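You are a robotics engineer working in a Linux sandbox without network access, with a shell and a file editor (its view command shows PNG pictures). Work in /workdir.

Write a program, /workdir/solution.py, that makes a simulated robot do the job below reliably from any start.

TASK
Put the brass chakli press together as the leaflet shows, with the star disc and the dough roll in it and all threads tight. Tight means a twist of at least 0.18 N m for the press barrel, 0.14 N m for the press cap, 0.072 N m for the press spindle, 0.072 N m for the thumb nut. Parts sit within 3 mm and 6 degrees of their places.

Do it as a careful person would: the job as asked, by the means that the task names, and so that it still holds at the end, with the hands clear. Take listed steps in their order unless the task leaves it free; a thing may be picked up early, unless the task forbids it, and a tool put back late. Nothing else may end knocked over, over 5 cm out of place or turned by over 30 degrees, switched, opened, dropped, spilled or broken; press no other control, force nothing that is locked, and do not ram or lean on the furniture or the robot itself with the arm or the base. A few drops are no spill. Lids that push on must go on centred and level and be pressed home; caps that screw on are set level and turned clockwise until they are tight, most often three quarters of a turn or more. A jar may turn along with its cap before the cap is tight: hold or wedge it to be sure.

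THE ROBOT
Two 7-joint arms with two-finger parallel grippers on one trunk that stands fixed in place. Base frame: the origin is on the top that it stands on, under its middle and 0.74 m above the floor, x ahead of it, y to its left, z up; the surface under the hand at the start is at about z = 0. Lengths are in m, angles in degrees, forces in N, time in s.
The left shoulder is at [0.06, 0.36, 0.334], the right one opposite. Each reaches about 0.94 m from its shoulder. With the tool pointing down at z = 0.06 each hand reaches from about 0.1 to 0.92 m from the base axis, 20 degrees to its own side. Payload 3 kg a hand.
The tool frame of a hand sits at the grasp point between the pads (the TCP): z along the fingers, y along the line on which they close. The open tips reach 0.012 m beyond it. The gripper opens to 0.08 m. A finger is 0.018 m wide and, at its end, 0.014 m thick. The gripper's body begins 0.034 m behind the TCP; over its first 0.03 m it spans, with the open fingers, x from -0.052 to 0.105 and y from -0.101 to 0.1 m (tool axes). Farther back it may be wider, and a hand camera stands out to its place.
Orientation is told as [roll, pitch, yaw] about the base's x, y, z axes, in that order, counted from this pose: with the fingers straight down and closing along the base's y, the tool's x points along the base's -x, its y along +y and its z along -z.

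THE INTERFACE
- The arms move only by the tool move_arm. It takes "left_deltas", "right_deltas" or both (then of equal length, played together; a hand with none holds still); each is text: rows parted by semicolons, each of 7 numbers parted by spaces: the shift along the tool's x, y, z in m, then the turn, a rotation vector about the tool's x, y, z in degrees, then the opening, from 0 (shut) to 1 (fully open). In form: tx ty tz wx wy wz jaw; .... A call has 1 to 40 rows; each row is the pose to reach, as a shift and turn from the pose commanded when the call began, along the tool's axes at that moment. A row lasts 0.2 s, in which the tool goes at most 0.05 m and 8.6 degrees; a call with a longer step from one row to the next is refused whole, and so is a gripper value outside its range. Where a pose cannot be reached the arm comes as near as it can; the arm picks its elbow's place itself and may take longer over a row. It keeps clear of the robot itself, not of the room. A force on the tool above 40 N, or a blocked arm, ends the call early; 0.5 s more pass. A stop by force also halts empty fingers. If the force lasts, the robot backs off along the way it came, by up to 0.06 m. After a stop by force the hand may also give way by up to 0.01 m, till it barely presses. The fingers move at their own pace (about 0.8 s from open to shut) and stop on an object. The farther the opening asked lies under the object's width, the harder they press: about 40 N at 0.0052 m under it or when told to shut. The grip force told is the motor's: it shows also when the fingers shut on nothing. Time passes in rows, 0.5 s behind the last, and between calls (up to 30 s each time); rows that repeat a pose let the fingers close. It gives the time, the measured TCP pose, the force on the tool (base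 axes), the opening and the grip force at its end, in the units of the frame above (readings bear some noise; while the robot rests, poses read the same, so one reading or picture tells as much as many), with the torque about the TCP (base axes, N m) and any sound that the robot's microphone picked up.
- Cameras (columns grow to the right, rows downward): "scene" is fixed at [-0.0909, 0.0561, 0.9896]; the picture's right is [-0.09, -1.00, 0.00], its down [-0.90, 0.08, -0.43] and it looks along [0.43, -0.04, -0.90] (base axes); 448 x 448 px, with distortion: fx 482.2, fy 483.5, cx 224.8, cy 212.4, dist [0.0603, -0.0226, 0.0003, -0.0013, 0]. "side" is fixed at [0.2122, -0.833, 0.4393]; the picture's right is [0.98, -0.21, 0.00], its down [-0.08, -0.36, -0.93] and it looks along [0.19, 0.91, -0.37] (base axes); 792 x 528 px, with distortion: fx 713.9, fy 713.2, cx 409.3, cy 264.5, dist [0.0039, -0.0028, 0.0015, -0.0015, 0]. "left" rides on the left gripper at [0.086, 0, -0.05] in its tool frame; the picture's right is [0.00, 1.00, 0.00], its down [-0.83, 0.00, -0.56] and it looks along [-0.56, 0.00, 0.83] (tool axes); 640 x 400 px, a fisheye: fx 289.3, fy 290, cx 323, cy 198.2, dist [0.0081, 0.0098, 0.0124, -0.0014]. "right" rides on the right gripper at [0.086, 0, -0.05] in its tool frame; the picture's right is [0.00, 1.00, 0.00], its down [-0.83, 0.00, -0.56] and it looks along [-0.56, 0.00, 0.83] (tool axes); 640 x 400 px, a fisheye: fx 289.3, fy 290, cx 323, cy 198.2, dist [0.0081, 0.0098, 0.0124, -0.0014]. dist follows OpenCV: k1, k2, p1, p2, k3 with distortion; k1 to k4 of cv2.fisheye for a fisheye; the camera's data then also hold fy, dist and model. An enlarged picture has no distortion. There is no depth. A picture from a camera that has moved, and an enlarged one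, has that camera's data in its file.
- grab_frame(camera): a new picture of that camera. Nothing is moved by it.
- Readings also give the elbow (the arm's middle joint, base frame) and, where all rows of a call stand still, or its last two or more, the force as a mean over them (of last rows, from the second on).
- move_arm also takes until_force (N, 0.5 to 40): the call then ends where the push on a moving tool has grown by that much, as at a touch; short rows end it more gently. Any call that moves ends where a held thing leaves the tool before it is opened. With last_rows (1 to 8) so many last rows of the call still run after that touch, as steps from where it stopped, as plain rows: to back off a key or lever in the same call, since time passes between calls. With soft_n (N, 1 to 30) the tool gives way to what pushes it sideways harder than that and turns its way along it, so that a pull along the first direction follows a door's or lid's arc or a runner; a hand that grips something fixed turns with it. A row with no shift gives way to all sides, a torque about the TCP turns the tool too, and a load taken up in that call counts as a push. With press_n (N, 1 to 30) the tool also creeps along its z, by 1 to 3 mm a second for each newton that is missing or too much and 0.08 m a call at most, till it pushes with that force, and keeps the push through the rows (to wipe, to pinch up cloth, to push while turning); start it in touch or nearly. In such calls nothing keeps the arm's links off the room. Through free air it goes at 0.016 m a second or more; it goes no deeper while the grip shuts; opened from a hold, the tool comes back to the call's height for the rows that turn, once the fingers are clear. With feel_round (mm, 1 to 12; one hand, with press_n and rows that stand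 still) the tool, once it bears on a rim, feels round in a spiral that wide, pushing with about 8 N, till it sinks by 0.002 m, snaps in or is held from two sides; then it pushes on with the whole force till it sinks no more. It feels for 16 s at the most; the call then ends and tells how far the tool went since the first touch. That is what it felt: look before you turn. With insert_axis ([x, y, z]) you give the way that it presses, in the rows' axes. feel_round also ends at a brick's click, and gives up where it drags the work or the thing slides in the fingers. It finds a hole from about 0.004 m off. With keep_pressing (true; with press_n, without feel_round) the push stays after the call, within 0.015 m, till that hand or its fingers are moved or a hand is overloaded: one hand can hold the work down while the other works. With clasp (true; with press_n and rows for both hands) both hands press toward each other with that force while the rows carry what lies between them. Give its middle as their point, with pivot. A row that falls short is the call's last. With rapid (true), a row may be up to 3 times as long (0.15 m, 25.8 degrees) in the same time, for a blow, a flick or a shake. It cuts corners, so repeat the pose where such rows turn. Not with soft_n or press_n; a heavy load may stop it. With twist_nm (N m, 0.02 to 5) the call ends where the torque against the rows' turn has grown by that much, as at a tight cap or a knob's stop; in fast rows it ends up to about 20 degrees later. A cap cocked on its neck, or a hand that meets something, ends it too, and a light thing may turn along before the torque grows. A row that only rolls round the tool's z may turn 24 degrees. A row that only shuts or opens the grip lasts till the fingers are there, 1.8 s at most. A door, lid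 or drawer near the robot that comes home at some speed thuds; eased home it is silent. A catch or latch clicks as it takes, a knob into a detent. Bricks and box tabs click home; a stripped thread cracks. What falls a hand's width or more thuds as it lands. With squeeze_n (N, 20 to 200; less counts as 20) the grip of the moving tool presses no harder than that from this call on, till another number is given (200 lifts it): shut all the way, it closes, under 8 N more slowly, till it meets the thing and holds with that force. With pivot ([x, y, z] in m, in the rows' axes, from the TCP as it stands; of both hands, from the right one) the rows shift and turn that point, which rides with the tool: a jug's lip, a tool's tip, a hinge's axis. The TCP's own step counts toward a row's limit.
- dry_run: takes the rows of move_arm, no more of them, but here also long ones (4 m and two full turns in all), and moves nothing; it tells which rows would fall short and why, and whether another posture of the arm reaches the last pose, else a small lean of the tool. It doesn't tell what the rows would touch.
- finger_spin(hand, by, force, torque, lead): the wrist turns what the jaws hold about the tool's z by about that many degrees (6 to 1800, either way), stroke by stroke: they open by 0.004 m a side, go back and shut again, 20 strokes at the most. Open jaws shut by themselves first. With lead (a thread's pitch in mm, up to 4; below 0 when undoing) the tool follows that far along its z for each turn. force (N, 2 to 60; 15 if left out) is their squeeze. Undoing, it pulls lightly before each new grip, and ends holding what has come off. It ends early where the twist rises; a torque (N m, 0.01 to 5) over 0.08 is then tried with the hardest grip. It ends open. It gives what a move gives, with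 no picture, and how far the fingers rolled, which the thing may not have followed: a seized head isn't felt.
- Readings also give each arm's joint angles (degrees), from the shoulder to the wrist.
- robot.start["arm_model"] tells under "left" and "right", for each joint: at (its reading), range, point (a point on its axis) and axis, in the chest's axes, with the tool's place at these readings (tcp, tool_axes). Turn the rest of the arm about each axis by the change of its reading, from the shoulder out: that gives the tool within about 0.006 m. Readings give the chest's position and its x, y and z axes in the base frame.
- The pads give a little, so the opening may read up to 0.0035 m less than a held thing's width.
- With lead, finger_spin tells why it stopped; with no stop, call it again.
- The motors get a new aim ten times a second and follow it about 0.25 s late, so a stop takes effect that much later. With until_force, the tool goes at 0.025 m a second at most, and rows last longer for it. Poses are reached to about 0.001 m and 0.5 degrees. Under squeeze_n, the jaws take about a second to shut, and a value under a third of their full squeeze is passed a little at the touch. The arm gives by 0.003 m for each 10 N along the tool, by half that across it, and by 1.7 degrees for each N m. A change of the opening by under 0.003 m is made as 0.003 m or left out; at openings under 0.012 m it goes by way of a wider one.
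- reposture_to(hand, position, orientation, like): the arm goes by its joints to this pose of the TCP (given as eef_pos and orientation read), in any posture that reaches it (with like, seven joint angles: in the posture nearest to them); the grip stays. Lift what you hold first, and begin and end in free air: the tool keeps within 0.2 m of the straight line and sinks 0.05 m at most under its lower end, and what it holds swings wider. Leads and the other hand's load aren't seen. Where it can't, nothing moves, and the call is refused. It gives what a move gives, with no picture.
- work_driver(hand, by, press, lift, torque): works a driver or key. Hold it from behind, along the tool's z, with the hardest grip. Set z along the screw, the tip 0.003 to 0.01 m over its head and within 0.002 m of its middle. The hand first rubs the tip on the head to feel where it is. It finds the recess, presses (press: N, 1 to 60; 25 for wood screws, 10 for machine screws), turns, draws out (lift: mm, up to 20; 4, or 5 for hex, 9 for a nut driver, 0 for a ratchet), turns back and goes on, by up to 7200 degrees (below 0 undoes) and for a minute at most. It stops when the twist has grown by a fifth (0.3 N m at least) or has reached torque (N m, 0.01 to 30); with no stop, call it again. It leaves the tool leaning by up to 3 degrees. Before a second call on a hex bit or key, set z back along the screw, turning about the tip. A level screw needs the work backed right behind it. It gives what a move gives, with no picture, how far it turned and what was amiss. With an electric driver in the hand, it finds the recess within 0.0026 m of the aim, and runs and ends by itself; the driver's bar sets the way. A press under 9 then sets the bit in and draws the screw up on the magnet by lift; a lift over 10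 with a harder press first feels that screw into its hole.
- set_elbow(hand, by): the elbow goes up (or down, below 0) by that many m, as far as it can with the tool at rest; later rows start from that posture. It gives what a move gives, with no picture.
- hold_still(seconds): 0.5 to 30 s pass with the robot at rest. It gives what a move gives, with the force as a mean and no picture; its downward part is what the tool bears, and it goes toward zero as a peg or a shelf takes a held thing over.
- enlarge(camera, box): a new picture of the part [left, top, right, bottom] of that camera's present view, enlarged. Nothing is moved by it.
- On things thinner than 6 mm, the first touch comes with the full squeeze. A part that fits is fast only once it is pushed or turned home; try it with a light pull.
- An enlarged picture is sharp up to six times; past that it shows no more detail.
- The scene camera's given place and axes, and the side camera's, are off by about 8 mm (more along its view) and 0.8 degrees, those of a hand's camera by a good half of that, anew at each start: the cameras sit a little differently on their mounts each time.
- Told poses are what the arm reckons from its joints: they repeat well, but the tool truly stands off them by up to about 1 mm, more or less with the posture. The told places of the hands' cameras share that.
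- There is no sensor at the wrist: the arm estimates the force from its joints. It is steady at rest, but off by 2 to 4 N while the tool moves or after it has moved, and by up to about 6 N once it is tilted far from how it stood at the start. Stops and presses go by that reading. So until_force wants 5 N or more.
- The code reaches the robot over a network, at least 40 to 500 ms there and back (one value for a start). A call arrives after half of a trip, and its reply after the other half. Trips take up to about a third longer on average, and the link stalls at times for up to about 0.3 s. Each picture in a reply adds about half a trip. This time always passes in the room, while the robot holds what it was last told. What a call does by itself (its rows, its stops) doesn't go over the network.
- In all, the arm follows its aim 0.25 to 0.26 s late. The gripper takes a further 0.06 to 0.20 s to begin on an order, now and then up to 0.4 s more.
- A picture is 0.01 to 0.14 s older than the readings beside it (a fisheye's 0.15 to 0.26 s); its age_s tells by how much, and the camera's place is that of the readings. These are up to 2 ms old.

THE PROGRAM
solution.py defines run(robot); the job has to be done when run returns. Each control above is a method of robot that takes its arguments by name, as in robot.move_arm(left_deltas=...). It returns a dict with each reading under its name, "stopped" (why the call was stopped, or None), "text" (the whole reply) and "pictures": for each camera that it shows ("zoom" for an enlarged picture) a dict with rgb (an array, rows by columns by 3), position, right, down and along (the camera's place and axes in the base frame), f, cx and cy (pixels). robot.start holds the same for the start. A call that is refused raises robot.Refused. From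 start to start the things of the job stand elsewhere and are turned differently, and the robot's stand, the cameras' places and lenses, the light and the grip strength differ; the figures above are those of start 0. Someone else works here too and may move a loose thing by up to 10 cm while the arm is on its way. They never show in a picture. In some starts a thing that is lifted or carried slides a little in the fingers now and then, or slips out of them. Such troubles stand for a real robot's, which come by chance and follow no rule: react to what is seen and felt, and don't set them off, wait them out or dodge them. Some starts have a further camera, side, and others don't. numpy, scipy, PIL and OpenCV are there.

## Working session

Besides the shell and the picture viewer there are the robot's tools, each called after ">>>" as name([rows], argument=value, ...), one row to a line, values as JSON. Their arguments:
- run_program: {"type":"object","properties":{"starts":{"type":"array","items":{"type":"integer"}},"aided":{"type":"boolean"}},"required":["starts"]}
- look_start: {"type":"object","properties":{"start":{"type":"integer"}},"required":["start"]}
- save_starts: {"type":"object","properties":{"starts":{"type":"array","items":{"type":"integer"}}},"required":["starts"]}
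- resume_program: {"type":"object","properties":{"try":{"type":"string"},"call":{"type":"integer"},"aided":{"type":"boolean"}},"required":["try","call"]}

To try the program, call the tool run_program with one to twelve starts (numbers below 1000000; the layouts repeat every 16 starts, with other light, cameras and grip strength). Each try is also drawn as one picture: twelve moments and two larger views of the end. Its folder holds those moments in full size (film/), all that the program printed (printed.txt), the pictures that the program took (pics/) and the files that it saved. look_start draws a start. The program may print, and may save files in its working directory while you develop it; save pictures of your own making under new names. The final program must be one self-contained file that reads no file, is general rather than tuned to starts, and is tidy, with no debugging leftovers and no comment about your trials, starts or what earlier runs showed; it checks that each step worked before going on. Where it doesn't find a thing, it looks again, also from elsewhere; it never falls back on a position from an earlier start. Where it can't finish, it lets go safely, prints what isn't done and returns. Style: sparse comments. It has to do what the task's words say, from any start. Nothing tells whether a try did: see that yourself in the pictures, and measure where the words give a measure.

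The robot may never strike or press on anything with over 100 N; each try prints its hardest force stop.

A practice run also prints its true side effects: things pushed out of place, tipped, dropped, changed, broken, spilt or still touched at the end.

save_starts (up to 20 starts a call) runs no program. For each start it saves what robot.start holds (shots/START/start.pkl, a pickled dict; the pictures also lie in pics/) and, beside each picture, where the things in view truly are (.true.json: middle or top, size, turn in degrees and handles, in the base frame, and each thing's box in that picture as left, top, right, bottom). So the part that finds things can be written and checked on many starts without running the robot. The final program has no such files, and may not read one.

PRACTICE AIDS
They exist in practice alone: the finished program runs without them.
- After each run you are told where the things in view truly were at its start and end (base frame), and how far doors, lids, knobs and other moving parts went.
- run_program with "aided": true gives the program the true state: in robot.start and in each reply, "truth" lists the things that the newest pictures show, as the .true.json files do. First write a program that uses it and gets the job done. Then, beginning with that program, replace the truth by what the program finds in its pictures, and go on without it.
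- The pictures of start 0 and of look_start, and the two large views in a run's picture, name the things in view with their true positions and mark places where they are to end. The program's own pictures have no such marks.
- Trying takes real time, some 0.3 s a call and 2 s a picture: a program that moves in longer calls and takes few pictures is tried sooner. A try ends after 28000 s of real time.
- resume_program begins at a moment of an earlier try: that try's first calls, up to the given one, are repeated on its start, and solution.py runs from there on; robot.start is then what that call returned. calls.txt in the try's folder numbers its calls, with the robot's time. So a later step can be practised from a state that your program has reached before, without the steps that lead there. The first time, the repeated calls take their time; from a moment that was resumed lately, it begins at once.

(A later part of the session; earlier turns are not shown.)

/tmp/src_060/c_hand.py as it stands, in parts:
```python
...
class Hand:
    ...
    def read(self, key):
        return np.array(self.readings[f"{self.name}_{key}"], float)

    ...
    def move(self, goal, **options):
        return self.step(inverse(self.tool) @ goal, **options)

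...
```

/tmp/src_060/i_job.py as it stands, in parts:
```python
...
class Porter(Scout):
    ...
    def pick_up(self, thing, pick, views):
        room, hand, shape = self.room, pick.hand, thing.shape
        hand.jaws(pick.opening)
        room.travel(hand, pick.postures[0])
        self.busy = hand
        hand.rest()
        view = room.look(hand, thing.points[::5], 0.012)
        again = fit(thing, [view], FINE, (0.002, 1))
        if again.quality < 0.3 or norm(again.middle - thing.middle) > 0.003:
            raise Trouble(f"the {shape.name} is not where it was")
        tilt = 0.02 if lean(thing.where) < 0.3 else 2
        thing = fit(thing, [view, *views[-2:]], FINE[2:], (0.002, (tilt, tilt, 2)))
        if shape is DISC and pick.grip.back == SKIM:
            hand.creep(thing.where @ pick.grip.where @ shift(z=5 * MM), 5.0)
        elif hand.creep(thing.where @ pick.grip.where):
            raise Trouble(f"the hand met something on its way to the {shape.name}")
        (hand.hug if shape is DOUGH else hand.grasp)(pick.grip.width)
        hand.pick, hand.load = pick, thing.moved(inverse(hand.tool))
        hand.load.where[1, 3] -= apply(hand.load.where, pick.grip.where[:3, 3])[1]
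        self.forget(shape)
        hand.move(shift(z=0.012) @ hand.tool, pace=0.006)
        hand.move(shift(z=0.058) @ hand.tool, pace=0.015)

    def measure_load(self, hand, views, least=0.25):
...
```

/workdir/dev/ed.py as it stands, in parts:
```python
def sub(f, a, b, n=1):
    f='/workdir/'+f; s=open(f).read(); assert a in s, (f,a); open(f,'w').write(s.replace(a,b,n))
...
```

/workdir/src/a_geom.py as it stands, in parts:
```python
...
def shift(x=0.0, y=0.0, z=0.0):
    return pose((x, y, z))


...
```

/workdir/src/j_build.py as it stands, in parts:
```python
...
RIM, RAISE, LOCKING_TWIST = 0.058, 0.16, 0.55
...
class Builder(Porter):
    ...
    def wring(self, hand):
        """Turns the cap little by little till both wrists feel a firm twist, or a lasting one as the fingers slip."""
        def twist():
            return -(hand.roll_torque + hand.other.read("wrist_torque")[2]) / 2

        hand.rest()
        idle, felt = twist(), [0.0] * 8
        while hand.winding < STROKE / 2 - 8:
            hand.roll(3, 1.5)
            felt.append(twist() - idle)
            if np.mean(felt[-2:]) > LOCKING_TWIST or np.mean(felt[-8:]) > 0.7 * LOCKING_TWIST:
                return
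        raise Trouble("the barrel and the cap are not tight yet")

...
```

```bash
cd /workdir; cp -r src /tmp/src_061; python3 - <<'E'
exec(open('dev/ed.py').read())
sub('src/j_build.py','''        idle, felt = twist(), [0.0] * 8
''','''        idle, felt = twist(), [0.0]
''')
sub('src/j_build.py','''            if np.mean(felt[-2:]) > LOCKING_TWIST or np.mean(felt[-8:]) > 0.7 * LOCKING_TWIST:
''','''            lasting = len(felt) > 24 and np.mean(felt[-12:]) > 0.6 * LOCKING_TWIST
            if lasting or np.mean(felt[-2:]) > LOCKING_TWIST:
''')
sub('src/i_job.py','''        hand.move(shift(z=0.012) @ hand.tool, pace=0.006)
        hand.move(shift(z=0.058) @ hand.tool, pace=0.015)
''','''        lifted = shift(z=0.07) @ hand.tool
        try:
            hand.move(shift(z=0.012) @ hand.tool, pace=0.006)
        except Trouble:
            # A part that only slid in the fingers is measured before it is used.
            if hand.load is None:
                raise
        hand.move(lifted, pace=0.015)
''')
E
cat src/d_shapes.py src/e_vision.py
```

```text
# ---------------------------------------------------------------- the things

def lathe(*profile, x=0.0, sides=60):
    """A convex turned piece from (radius, height) pairs in mm."""
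    a = np.linspace(0, 2 * np.pi, sides, endpoint=False)
    rings = [np.column_stack([x + r * np.cos(a), r * np.sin(a), np.full(sides, z)]) for r, z in profile]
    return np.vstack(rings) * MM, True


def slab(corners, low, high, rounding=0.0):
    a = np.linspace(0, 2 * np.pi, 24 if rounding else 1, endpoint=False)
    rim = (np.array(corners)[:, None] + rounding * np.column_stack([np.cos(a), np.sin(a)])).reshape(-1, 2)
    rim = cv2.convexHull(rim.astype(np.float32))[:, 0]
    return np.vstack([np.column_stack([rim, np.full(len(rim), z)]) for z in (low, high)]) * MM, False


def oblong(x, y):
    return [(x, y), (-x, y), (-x, -y), (x, -y)]


class Shape:
    """A union of convex pieces. Its origin is the middle of its foot and z is its axis.

    With bright, only so many of the pieces have a colour whose edge can be told.
    """

    def __init__(self, name, pieces, middle, bore=(), tint="brass", turned=True, members=(), bright=None):
        self.name, self.tint, self.turned, self.solids = name, tint, turned, pieces
        self.members, self.bright = (self, *members), bright
        self.pieces = [points for points, _ in pieces]
        self.bore = [points for points, _ in bore]
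        self.points = np.vstack(self.pieces)
        self.middle = np.array(middle) * MM
        self.height = self.points[:, 2].max()
        self.reach = norm(self.points - self.middle).max()
        self.blocks = [((p.max(0) + p.min(0)) / 2, (p.max(0) - p.min(0)) / 2, is_round) for p, is_round in pieces]

    def distance(self, points, pieces=None):
        nearest = np.inf
        for centre, half, is_round in self.blocks[:pieces]:
            d = np.abs(points - centre)
            if is_round:
                d, half = np.stack([np.hypot(d[..., 0], d[..., 1]), d[..., 2]], axis=-1), half[1:]
            d = d - half
            nearest = np.minimum(nearest, norm(np.maximum(d, 0)) + np.minimum(d.max(axis=-1), 0))
        return nearest

    def rests(self):
        """The poses in which it lies still on the plane z = 0, with its middle over the origin."""
        found = []
        tilts = np.arange(0.0, 360.0, 1.0)
        heights = np.array([-apply(turn(EX, t), self.points - self.middle)[:, 2].min() for t in tilts])
        for k, tilt in enumerate(tilts):
            around = heights[np.arange(k - 8, k + 9) % len(tilts)]
            if heights[k] <= around.min() and min(around[0], around[-1]) > heights[k] + 0.05 * MM:
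                if tilt <= 180 or not self.turned:
                    found.append(shift(z=heights[k]) @ turn(EX, tilt) @ pose(-self.middle))
        return found


RING = Shape("ring", [lathe((28.4, 0), (29, 0.6), (29, 13.4), (28.4, 14))], (0, 0, 6),
             bore=[lathe((19, 0)), lathe((19, 3)), lathe((25.5, 13.5))])
RING_FACE = Shape("ring", [lathe((29, 13.4), (28.4, 14))], (0, 0, 6), bore=[lathe((19, 3))], tint="lit",
                  members=[RING])
DISC = Shape("star disc", [lathe((24, 0), (24, 2))], (0, 0, 1))
FULL_RING = Shape("ring", RING.solids, (0, 0, 6), members=[RING, DISC])
SPARE = Shape("spare disc", DISC.solids, (0, 0, 1))
BARREL = Shape("barrel", [lathe((24.6, 0), (25, 8), (25, 82), (24.6, 90))], (0, 0, 45))
BORE = 22 * MM
DOUGH = Shape("dough roll", [lathe((17.5, 0), (19.5, 2.6), (20.4, 25), (19.5, 47.3), (17.8, 49.6))],
              (0, 0, 25), tint="dough")
PISTON = Shape("piston", [lathe((21.5, 0), (21.5, 2.4), (7, 4)), lathe((7, 4), (7, 31.5), (6, 32.5), sides=36)],
               (0, 0, 8.5))
CAP = Shape("cap", [lathe((29, 0), (29, 11.5), (27.5, 13)), lathe((11, 13), (11, 27), sides=36)], (0, 0, 11))
SPINDLE_HEAD = [lathe((9, 70), (9, 82), sides=36), lathe((4.96, 82), (4.96, 94), sides=24),
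                lathe((3, 94), (3, 101), (2, 102.5), sides=24)]
SPINDLE = Shape("spindle", [lathe((4.9, 0), (4.9, 70), sides=24), *SPINDLE_HEAD], (0, 0, 56))
KNOB_PIECE = lathe((6, 8), (8.3, 13.5), (9, 37), (8.3, 40.5), (6, 43), x=60, sides=36)
CRANK = Shape("crank", [slab([(x, side * y) for side in (-1, 1) for x, y in ((-5, 6.4), (11, 6), (62, 2.4))], 0, 8, 5),
                        lathe((9.9, 8), (9.9, 11.2), (9.1, 12), sides=36), KNOB_PIECE], (28, 0, 7),
              turned=False, bright=2)
KNOB = Shape("knob", [KNOB_PIECE], (60, 0, 25), members=[CRANK])
NUT = Shape("thumb nut", [lathe((8, 0), (8, 4.2), sides=36), lathe((11.5, 4.2), (11.5, 12.8), (8.9, 17), sides=36)],
            (0, 0, 9.5))

BOARD = Shape("board", [slab(oblong(100, 95), 0, 8, 15)], (0, 0, 4), tint="white", turned=False)
HOLDER = Shape("holder", [lathe((17, 0), (15, 36))], (0, 0, 18), tint="white")
PEDESTAL = Shape("pedestal", [lathe((14, 0), (14, 14))], (0, 0, 7), tint="white")
LEAFLET = Shape("leaflet", [(np.array([(x, y, z) for y in (-0.21, 0.21)
                                       for x, z in ((0, 0), (0.193, 0), (0.19, 0.265))]), False)],
                (96, 0, 0), tint="white", turned=False)
LEAFLET_SLOPE = unit((-0.265, 0, 0.187))


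def stack(parts):
    """One shape for parts that stand on a common axis, given with the heights of their feet."""
    solids = [(points + (0, 0, height), is_round) for shape, height in parts
              for points, is_round in shape.solids[:shape.bright]]
    top = max(points[:, 2].max() for points, _ in solids)
    shapes = [shape for shape, _ in parts]
    return Shape("press", solids, (0, 0, top / 2 / MM), turned=CRANK not in shapes, members=[*shapes, DISC, DOUGH, PISTON])


@dataclass(eq=False)
class Thing:
    shape: Shape
    where: np.ndarray
    quality: float = 0.0

    @property
    def middle(self):
        return apply(self.where, self.shape.middle)

    @property
    def points(self):
        return apply(self.where, self.shape.points)

    @property
    def top(self):
        return self.points[:, 2].max()

    def moved(self, change):
        return replace(self, where=change @ self.where)

    def spun(self, degrees):
        return replace(self, where=self.where @ turn(EZ, degrees))

    def turned(self, axis, degrees):
        return self.moved(pose(self.middle) @ turn(axis, degrees) @ pose(-self.middle))

    def distance(self, points):
        local = apply(inverse(self.where), points)
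        d = self.shape.distance(local)
        return np.maximum(d, local @ LEAFLET_SLOPE) if self.shape is LEAFLET else d


# ---------------------------------------------------------------- seeing

def ramp(x, low, high):
    return np.clip((x - low) / (high - low), 0, 1)


def hues(rgb):
    """Yellowness, which wood and white share and brass exceeds, and depth of colour."""
    red, green, blue = np.moveaxis(np.log(cv2.GaussianBlur(rgb.astype(np.float32), (0, 0), 0.7) + 5), -1, 0)
    return 2 * green - red - blue, red - blue


def learn_colours(hand, views):
    upper = np.vstack([v.rgb[:len(v.rgb) * 3 // 5] for v in views])
    yellow, deep = (h[upper.max(axis=2) > 35] for h in hues(upper))
    bright = upper.min(axis=2)[upper.max(axis=2) > 35]
    white = np.median(deep[bright > np.percentile(bright, 93)])
    hand.colours = np.median(yellow), white, np.percentile(deep[deep > white + 0.3], 70)


def glare_on(brass, light):
    """Highlights: what is far brighter than the rest of a picture, and wide bright patches edged with brass."""
    glare = np.float32(0.6) * (light > np.clip(1.3 * np.percentile(light, 95), 205, 247))
    count, labels, stats, _ = cv2.connectedComponentsWithStats(np.uint8(light > 212))
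    for k in range(1, count):
        if stats[k, cv2.CC_STAT_AREA] > 0.015 * light.size:
            patch = labels == k
            rim = cv2.dilate(np.uint8(patch), np.ones((15, 15))) > patch
            if rim.any() and brass[rim].mean() > 0.3:
                glare[patch] = 0.85
    return glare


def likeness(view, tint):
    """For each pixel, how much it looks like brass, dough, the crank's knob or a white board."""
    if not view.maps:
        plain, white, wood = view.hand.colours
        yellow, deep = hues(view.rgb)
        yellow = yellow - plain
        brass = np.maximum(ramp(yellow, 0.12, 0.4), ramp(deep - wood, 0.3, 0.6) * ramp(yellow, -0.45, -0.3))
        brass = np.maximum(brass, glare_on(brass, view.rgb[..., :2].min(axis=2)))
        knob = ramp(-cv2.GaussianBlur(yellow, (0, 0), 1.2), 0.1, 0.22) * ramp(deep - white, 0.25, 0.45)
        glow = view.rgb[..., 1] - view.rgb[..., 2].astype(np.float32)
        pale = ramp(deep - white, 0.36, 0.14) * (1 - brass)
        maps = {"lit": ramp(glow, 0, np.median(glow[brass > 0.9]) + 1 if brass.max() > 0.9 else 80),
                "brass": brass, "dough": ramp(yellow, 0.08, 0.3), "knob": knob, "white": pale,
                "bare": np.maximum(pale, brass)}
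        view.maps.update({key: np.uint8(255 * value) for key, value in maps.items()})
    return view.maps[tint]


def sample(picture, pixels):
    flat = np.clip(pixels, -1e4, 1e4).astype(np.float32).reshape(-1, 2)
    padded = np.zeros((-(-len(flat) // 256) * 256 + 256, 2), np.float32)
    padded[:len(flat)] = flat
    values = cv2.remap(picture, padded.reshape(-1, 256, 2), None, cv2.INTER_LINEAR, borderMode=cv2.BORDER_REPLICATE)
    return values.reshape(len(padded), -1)[:len(flat)].reshape(pixels.shape[:-1] + picture.shape[2:]) / np.float32(255)


def hand_boxes(gap):
    """The fingers and the palm, as boxes (low corner, high corner) in the tool's frame."""
    boxes = [((-0.034, -0.103, -0.11), (0.034, 0.103, -0.0335))]
    for x, y, z in (((0.0098, (-0.001, 0.0145), (-0.009, 0.0125))), (0.0105, (0.002, 0.021), (-0.02, -0.005)),
                    (0.0115, (0.0, 0.028), (-0.036, -0.018))):
        boxes += [((-x, gap / 2 + y[0], z[0]), (x, gap / 2 + y[1], z[1])),
                  ((-x, -gap / 2 - y[1], z[0]), (x, -gap / 2 - y[0], z[1]))]
    return np.array(boxes)


def pierces(eye, points, boxes):
    rays = points - eye
    slowness = 1 / np.where(np.abs(rays) < 1e-9, 1e-9, rays)
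    hit = np.zeros(len(points), bool)
    for low, high in boxes:
        a, b = (low - eye) * slowness, (high - eye) * slowness
        enter, leave = np.minimum(a, b).max(axis=1), np.maximum(a, b).min(axis=1)
        hit |= (enter < leave) & (leave > 0) & (enter < 1)
    return hit


def hidden(view, points):
    """Which points the robot itself hides from a view."""
    eye = view.camera[:3, 3]
    to_tool = inverse(view.tool)
    hit = pierces(apply(to_tool, eye), apply(to_tool, points), hand_boxes(view.gap))
    length = norm(points - eye)
    rays = (points - eye) / length[:, None]
    centres, radii = view.shades[:, :3] - eye, view.shades[:, 3]
    ahead = (centres @ view.camera[:3, 2] > 0) & (norm(centres) > radii)
    for centre, radius in zip(centres[ahead], radii[ahead]):
        along = rays @ centre
        hit |= (along > 0) & (along < length) & (centre @ centre - along ** 2 < radius ** 2)
    return hit


def hull(points, view, camera):
    pixels = view.project(points, camera)
    order = cv2.convexHull(pixels.astype(np.float32), returnPoints=False)[:, 0]
    order = np.append(order, order[0])
    sides = np.diff(pixels[order], axis=0)
    return points[order], pixels[order][:-1], unit(sides[:, ::-1] * (1, -1)), norm(sides)


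def outside(pixels, corners, normals):
    return (pixels @ normals.T - np.sum(corners * normals, axis=1)).max(axis=1)


def masks(view, shape):
    """The silhouettes of the other known things, against which no edge can be told."""
    pieces = [apply(t.where, piece) for t in view.others if t.shape not in shape.members for piece in t.shape.pieces]
    return [hull(piece, view, view.camera)[1:3] for piece in pieces
            if np.all((piece - view.camera[:3, 3]) @ view.camera[:3, 2] > 0.01)
            and view.inside(view.project(piece), -len(view.rgb) // 4).any()]


def outline(shape, where, view, camera, count, covers=()):
    """Points on the visible silhouette of a shape, their pixels and outward normals."""
    solids = [hull(apply(where, piece), view, camera) for piece in shape.pieces]
    bores = [hull(apply(where, loop), view, camera) for loop in shape.bore]
    spacing = max(sum(h[3].sum() for h in solids) / count, 1.0)
    found = []
    for group, sign in ((solids, 1), (bores, -1)):
        for own in group[:shape.bright]:
            corners, _, normals, lengths = own
            ends = np.cumsum(lengths)
            along = np.arange(min(spacing, ends[-1]) / 2, ends[-1], spacing)
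            k = np.searchsorted(ends, along)
            points = corners[k + 1] + ((ends[k] - along) / lengths[k])[:, None] * (corners[k] - corners[k + 1])
            pixels = view.project(points, camera)
            keep = view.inside(pixels, 4)
            for other in group:
                if other is not own:
                    keep &= sign * outside(pixels + 0.3 * sign * normals[k], *other[1:3]) > 0
            found.append(np.hstack([points, pixels, sign * normals[k]])[keep])
    found = np.vstack(found)
    for cover in covers:
        found = found[outside(found[:, 3:5], *cover) > 2]
    found = found[~hidden(view, found[:, :3]) & ((found[:, :3] - camera[:3, 3]) @ camera[:3, 2] > 0.02)]
    return found[:, :3], found[:, 3:5], found[:, 5:]


def find_edges(view, tint, pixels, normals, reach):
    """Along each normal: how far out the thing's edge lies, in pixels, and how clear it is."""
    stride = max(reach / 10, 0.7)
    width = 3
    offsets = stride * np.arange(-np.ceil(reach / stride) - width + 0.5, np.ceil(reach / stride) + width)
    profile = sample(likeness(view, tint), pixels[:, None] + offsets[:, None] * normals[:, None])
    total = np.pad(np.cumsum(profile, axis=1), ((0, 0), (1, 0)))
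    drop = (2 * total[:, width:-width] - total[:, :-2 * width] - total[:, 2 * width:]) / width
    places = offsets[width - 1:-width] + stride / 2
    best = np.argmax(drop * np.exp(-0.4 * (places / reach) ** 2), axis=1)
    rows = np.arange(len(pixels))
    edge, clarity = places[best], ramp(drop[rows, best], 0.15, 0.55)
    if stride < 1.5:
        fine = np.arange(-4, 4.1, 0.5)
        colours = sample(view.rgb, pixels[:, None] + (edge[:, None] + fine)[..., None] * normals[:, None])
        slope = norm(colours[:, 3:] - colours[:, :-3])
        middles = (fine[3:] + fine[:-3]) / 2
        peak = np.argmax(slope * np.exp(-0.5 * (middles / 1.8) ** 2), axis=1)
        near = np.abs(middles - middles[peak][:, None]) < 1.1
        weight = near * np.maximum(slope - 0.5 * slope[rows, peak][:, None], 0) + 1e-9
        edge = edge + weight @ middles / weight.sum(axis=1)
        clarity = clarity * (0.25 + 0.75 * ramp(slope[rows, peak], 0.015, 0.06))
    return edge, clarity


def fit(thing, views, reaches, slack=(0.03, 30.0), wobble=0.3 * MM, count=120, calibrate=False):
    """Moves a thing till its outline meets the edges in all views.

    slack tells how far it may shift (m) and turn (degrees), in all or for each of the base's axes;
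    wobble how far each camera may stand off its told place. With calibrate, the mount moves too.
    """
    shape, where = thing.shape, thing.where
    covers = [masks(view, shape) for view in views]
    sigma = np.concatenate([np.broadcast_to(slack[0], 3), np.radians(np.broadcast_to(slack[1], 3)),
                            np.full(3, 0.008), np.full(3, 0.015), np.full(3 * len(views), wobble)])
    if not calibrate:
        sigma[6:12] = 1e-8
    moved = np.zeros(len(sigma))
    support = seen = 0.0
    for reach in reaches:
        middle = apply(where, shape.middle)
        rows, misses, weights, scales, allowed = [], [], [], [], []
        for k, view in enumerate(views):
            camera = pose(moved[12 + 3 * k:15 + 3 * k]) @ view.camera
            scale = view.f / norm(middle - camera[:3, 3])
            points, pixels, normals = outline(shape, where, view, camera, count, covers[k])
            if len(points) < 5:
                continue
            span = max(reach * scale, 2.5)
            miss, clarity = find_edges(view, shape.tint, pixels, normals, span)
            local = apply(inverse(camera), points)
            pull = view.f / local[:, 2:] * np.column_stack([normals, -np.sum(normals * local[:, :2], 1) / local[:, 2]])
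            world = pull @ camera[:3, :3].T
            row = np.zeros((len(points), len(sigma)))
            push = -world @ camera[:3, :3]
            row[:, :12] = np.hstack([world, np.cross(points - middle, world),
                                     push, np.cross(local, push)])
            row[:, 12 + 3 * k:15 + 3 * k] = -world
            rows.append(row), misses.append(miss), weights.append(clarity)
            scales.append(np.full(len(points), max(0.3 * span, 0.8)))
            allowed.append(np.full(len(points), max(0.5 * span, 0.6 * MM * scale, 1.3)))
        if not rows:
            return Thing(shape, where, 0.0)
        rows, misses, weights, scales = (np.concatenate(part) for part in (rows, misses, weights, scales))
        rows, step = rows * sigma, np.zeros(len(sigma))
        for tightness in (2.0, 1.0, 0.7):
            agree = 1 / (1 + ((misses - rows @ step) / (tightness * scales)) ** 2) ** 2
            weighted = rows.T * (weights * agree * 40 / count / scales ** 2)
            step = np.linalg.solve(weighted @ rows + np.eye(len(sigma)), weighted @ misses - moved / sigma)
        support = np.sum((weights > 0.2) * (np.abs(misses - rows @ step) < np.concatenate(allowed)))
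        seen = len(misses)
        step *= sigma
        moved += step
        where = pose(middle) @ twist(step[:6]) @ pose(-middle) @ where
        if calibrate:
            views[0].hand.mount = views[0].hand.mount @ twist(step[6:12])
    return Thing(shape, where, support / max(seen, 0.3 * count))


COARSE = np.array([9, 7, 5, 4, 3, 2, 1.5]) * MM
FINE = np.array([4, 3, 2, 1.4, 1, 0.7, 0.5, 0.4]) * MM


def open_centre(disc, views):
    """How much of a disc's middle is cut out."""
    a = np.linspace(0, 2 * np.pi, 16, endpoint=False)
    spots = apply(disc.where, [(r * np.cos(b), r * np.sin(b), DISC.height / 2) for r in (2 * MM, 4 * MM) for b in a])
    values = [sample(likeness(v, "brass"), v.project(spots)).mean() for v in views
              if v.inside(v.project(spots)).all() and not hidden(v, spots).any()]
    return 1 - np.median(values) if values else 0.0


def bead_lead(barrel, views):
    """By how many times the shading is rougher at the barrel's upper end, where the bead belongs."""
    roughness = np.full(2, 0.003)
    for view in views:
        eye = apply(inverse(barrel.where), view.camera[:3, 3])
        around = np.arctan2(eye[1], eye[0]) + np.radians(np.arange(-50, 51, 4))[:, None]
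        band = np.arange(10.5, 21, 0.5)
        for end, heights in enumerate((band, 90 - band)):
            spots = np.stack(np.broadcast_arrays(25 * np.cos(around), 25 * np.sin(around), heights), axis=-1) * MM
            shade = sample(cv2.GaussianBlur(view.rgb, (0, 0), 1), view.project(apply(barrel.where, spots)))
            shade = cv2.blur(np.log(shade.sum(axis=-1) + 0.05), (1, 5))
            roughness[end] += np.median(np.abs(shade[:, 4:] - 2 * shade[:, 2:-2] + shade[:, :-4]).mean(axis=1))
    return roughness[1] / roughness[0]


def contrast(view, starts, ends):
    """How clearly the picture changes across each of some straight edges."""
    a, b = view.project(starts), view.project(ends)
    along = a[..., None, :] + np.linspace(0.1, 0.9, 12)[:, None] * (b - a)[..., None, :]
    width = max(1.5, 0.25 * MM * view.f / norm(np.mean(starts.reshape(-1, 3), axis=0) - view.camera[:3, 3]))
    across = width * unit((b - a)[..., ::-1] * (1, -1))[..., None, :]
    near, far = (np.log(sample(view.rgb, along + side * across) + 0.03) for side in (-1, 1))
    return np.sqrt(norm((near - far).mean(axis=-2)))


def face_edges(nut, views):
    """How clearly the rims of the nut's flat top, or of its neck and hole, show where they should."""
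    offsets = np.vstack([np.zeros(3), ring_of(6, 0.4 * MM), ring_of(8, 0.8 * MM)])[:, None]
    found = []
    for view in views:
        facing = unit(apply(inverse(nut.where), view.camera[:3, 3]))[2]
        if abs(facing) > 0.25:
            circles = [(8.9, 17)] if facing > 0 else [(8, 0), (4.2, 0)]
            rims = [apply(nut.where, ring_of(16, r * MM, z * MM) + offsets) for r, z in circles]
            edges = np.sort(np.hstack([contrast(view, rim, np.roll(rim, 1, axis=1)) for rim in rims]), axis=1)
            found.append(edges[:, :edges.shape[1] // 2].mean(axis=1).max())
    return np.mean(found) if found else 0.3


def rim_height(views, mouth, radius, heights):
    """The height at which a round edge shows best down the barrel, and by how much it stands out there."""
    offsets = np.vstack([np.zeros(3), ring_of(6, 0.8 * MM), ring_of(8, 1.5 * MM)])
    rims = np.array([ring_of(16, radius, z) for z in heights])[:, None] + offsets[:, None] + mouth * (1, 1, 0)
    score = 0
    for view in views:
        eye = view.camera[:3, 3]
        crossing = eye + (rims - eye) * (mouth[2] - eye[2]) / (rims[..., 2:] - eye[2])
        shown = norm(crossing - mouth) < BORE - 1 * MM
        shown &= np.roll(shown, 1, axis=2)
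        edges = contrast(view, rims, np.roll(rims, 1, axis=2))
        score = score + np.sum(edges * shown, axis=2) / np.maximum(shown.sum(axis=2), 5)
    score = score.max(axis=1) / len(views)
    return heights[score.argmax()], score.max() - np.median(score)


def find_star(views, centre):
    """The middle of the star's hole near the ring's centre, or None."""
    across = np.arange(-12, 12.1, 0.5)
    spots = centre + MM * np.stack(np.meshgrid(across, across, np.arange(2.0, 18.0, 0.5)), axis=-1).reshape(-1, 3)
    score = 0
    for view in views:
        brass, size = likeness(view, "brass"), view.f * MM / norm(centre - view.camera[:3, 3])
        wide, narrow = (sample(cv2.GaussianBlur(brass, (0, 0), s * size), view.project(spots)) for s in (7, 3.5))
        score = score + (wide - narrow) / len(views)
    best = spots[score.argmax()]
    around = np.mean([sample(likeness(v, "brass"), v.project(best + ring_of(24, 0.013))) for v in views])
    return best if score.max() > 0.15 and around > 0.6 else None
```

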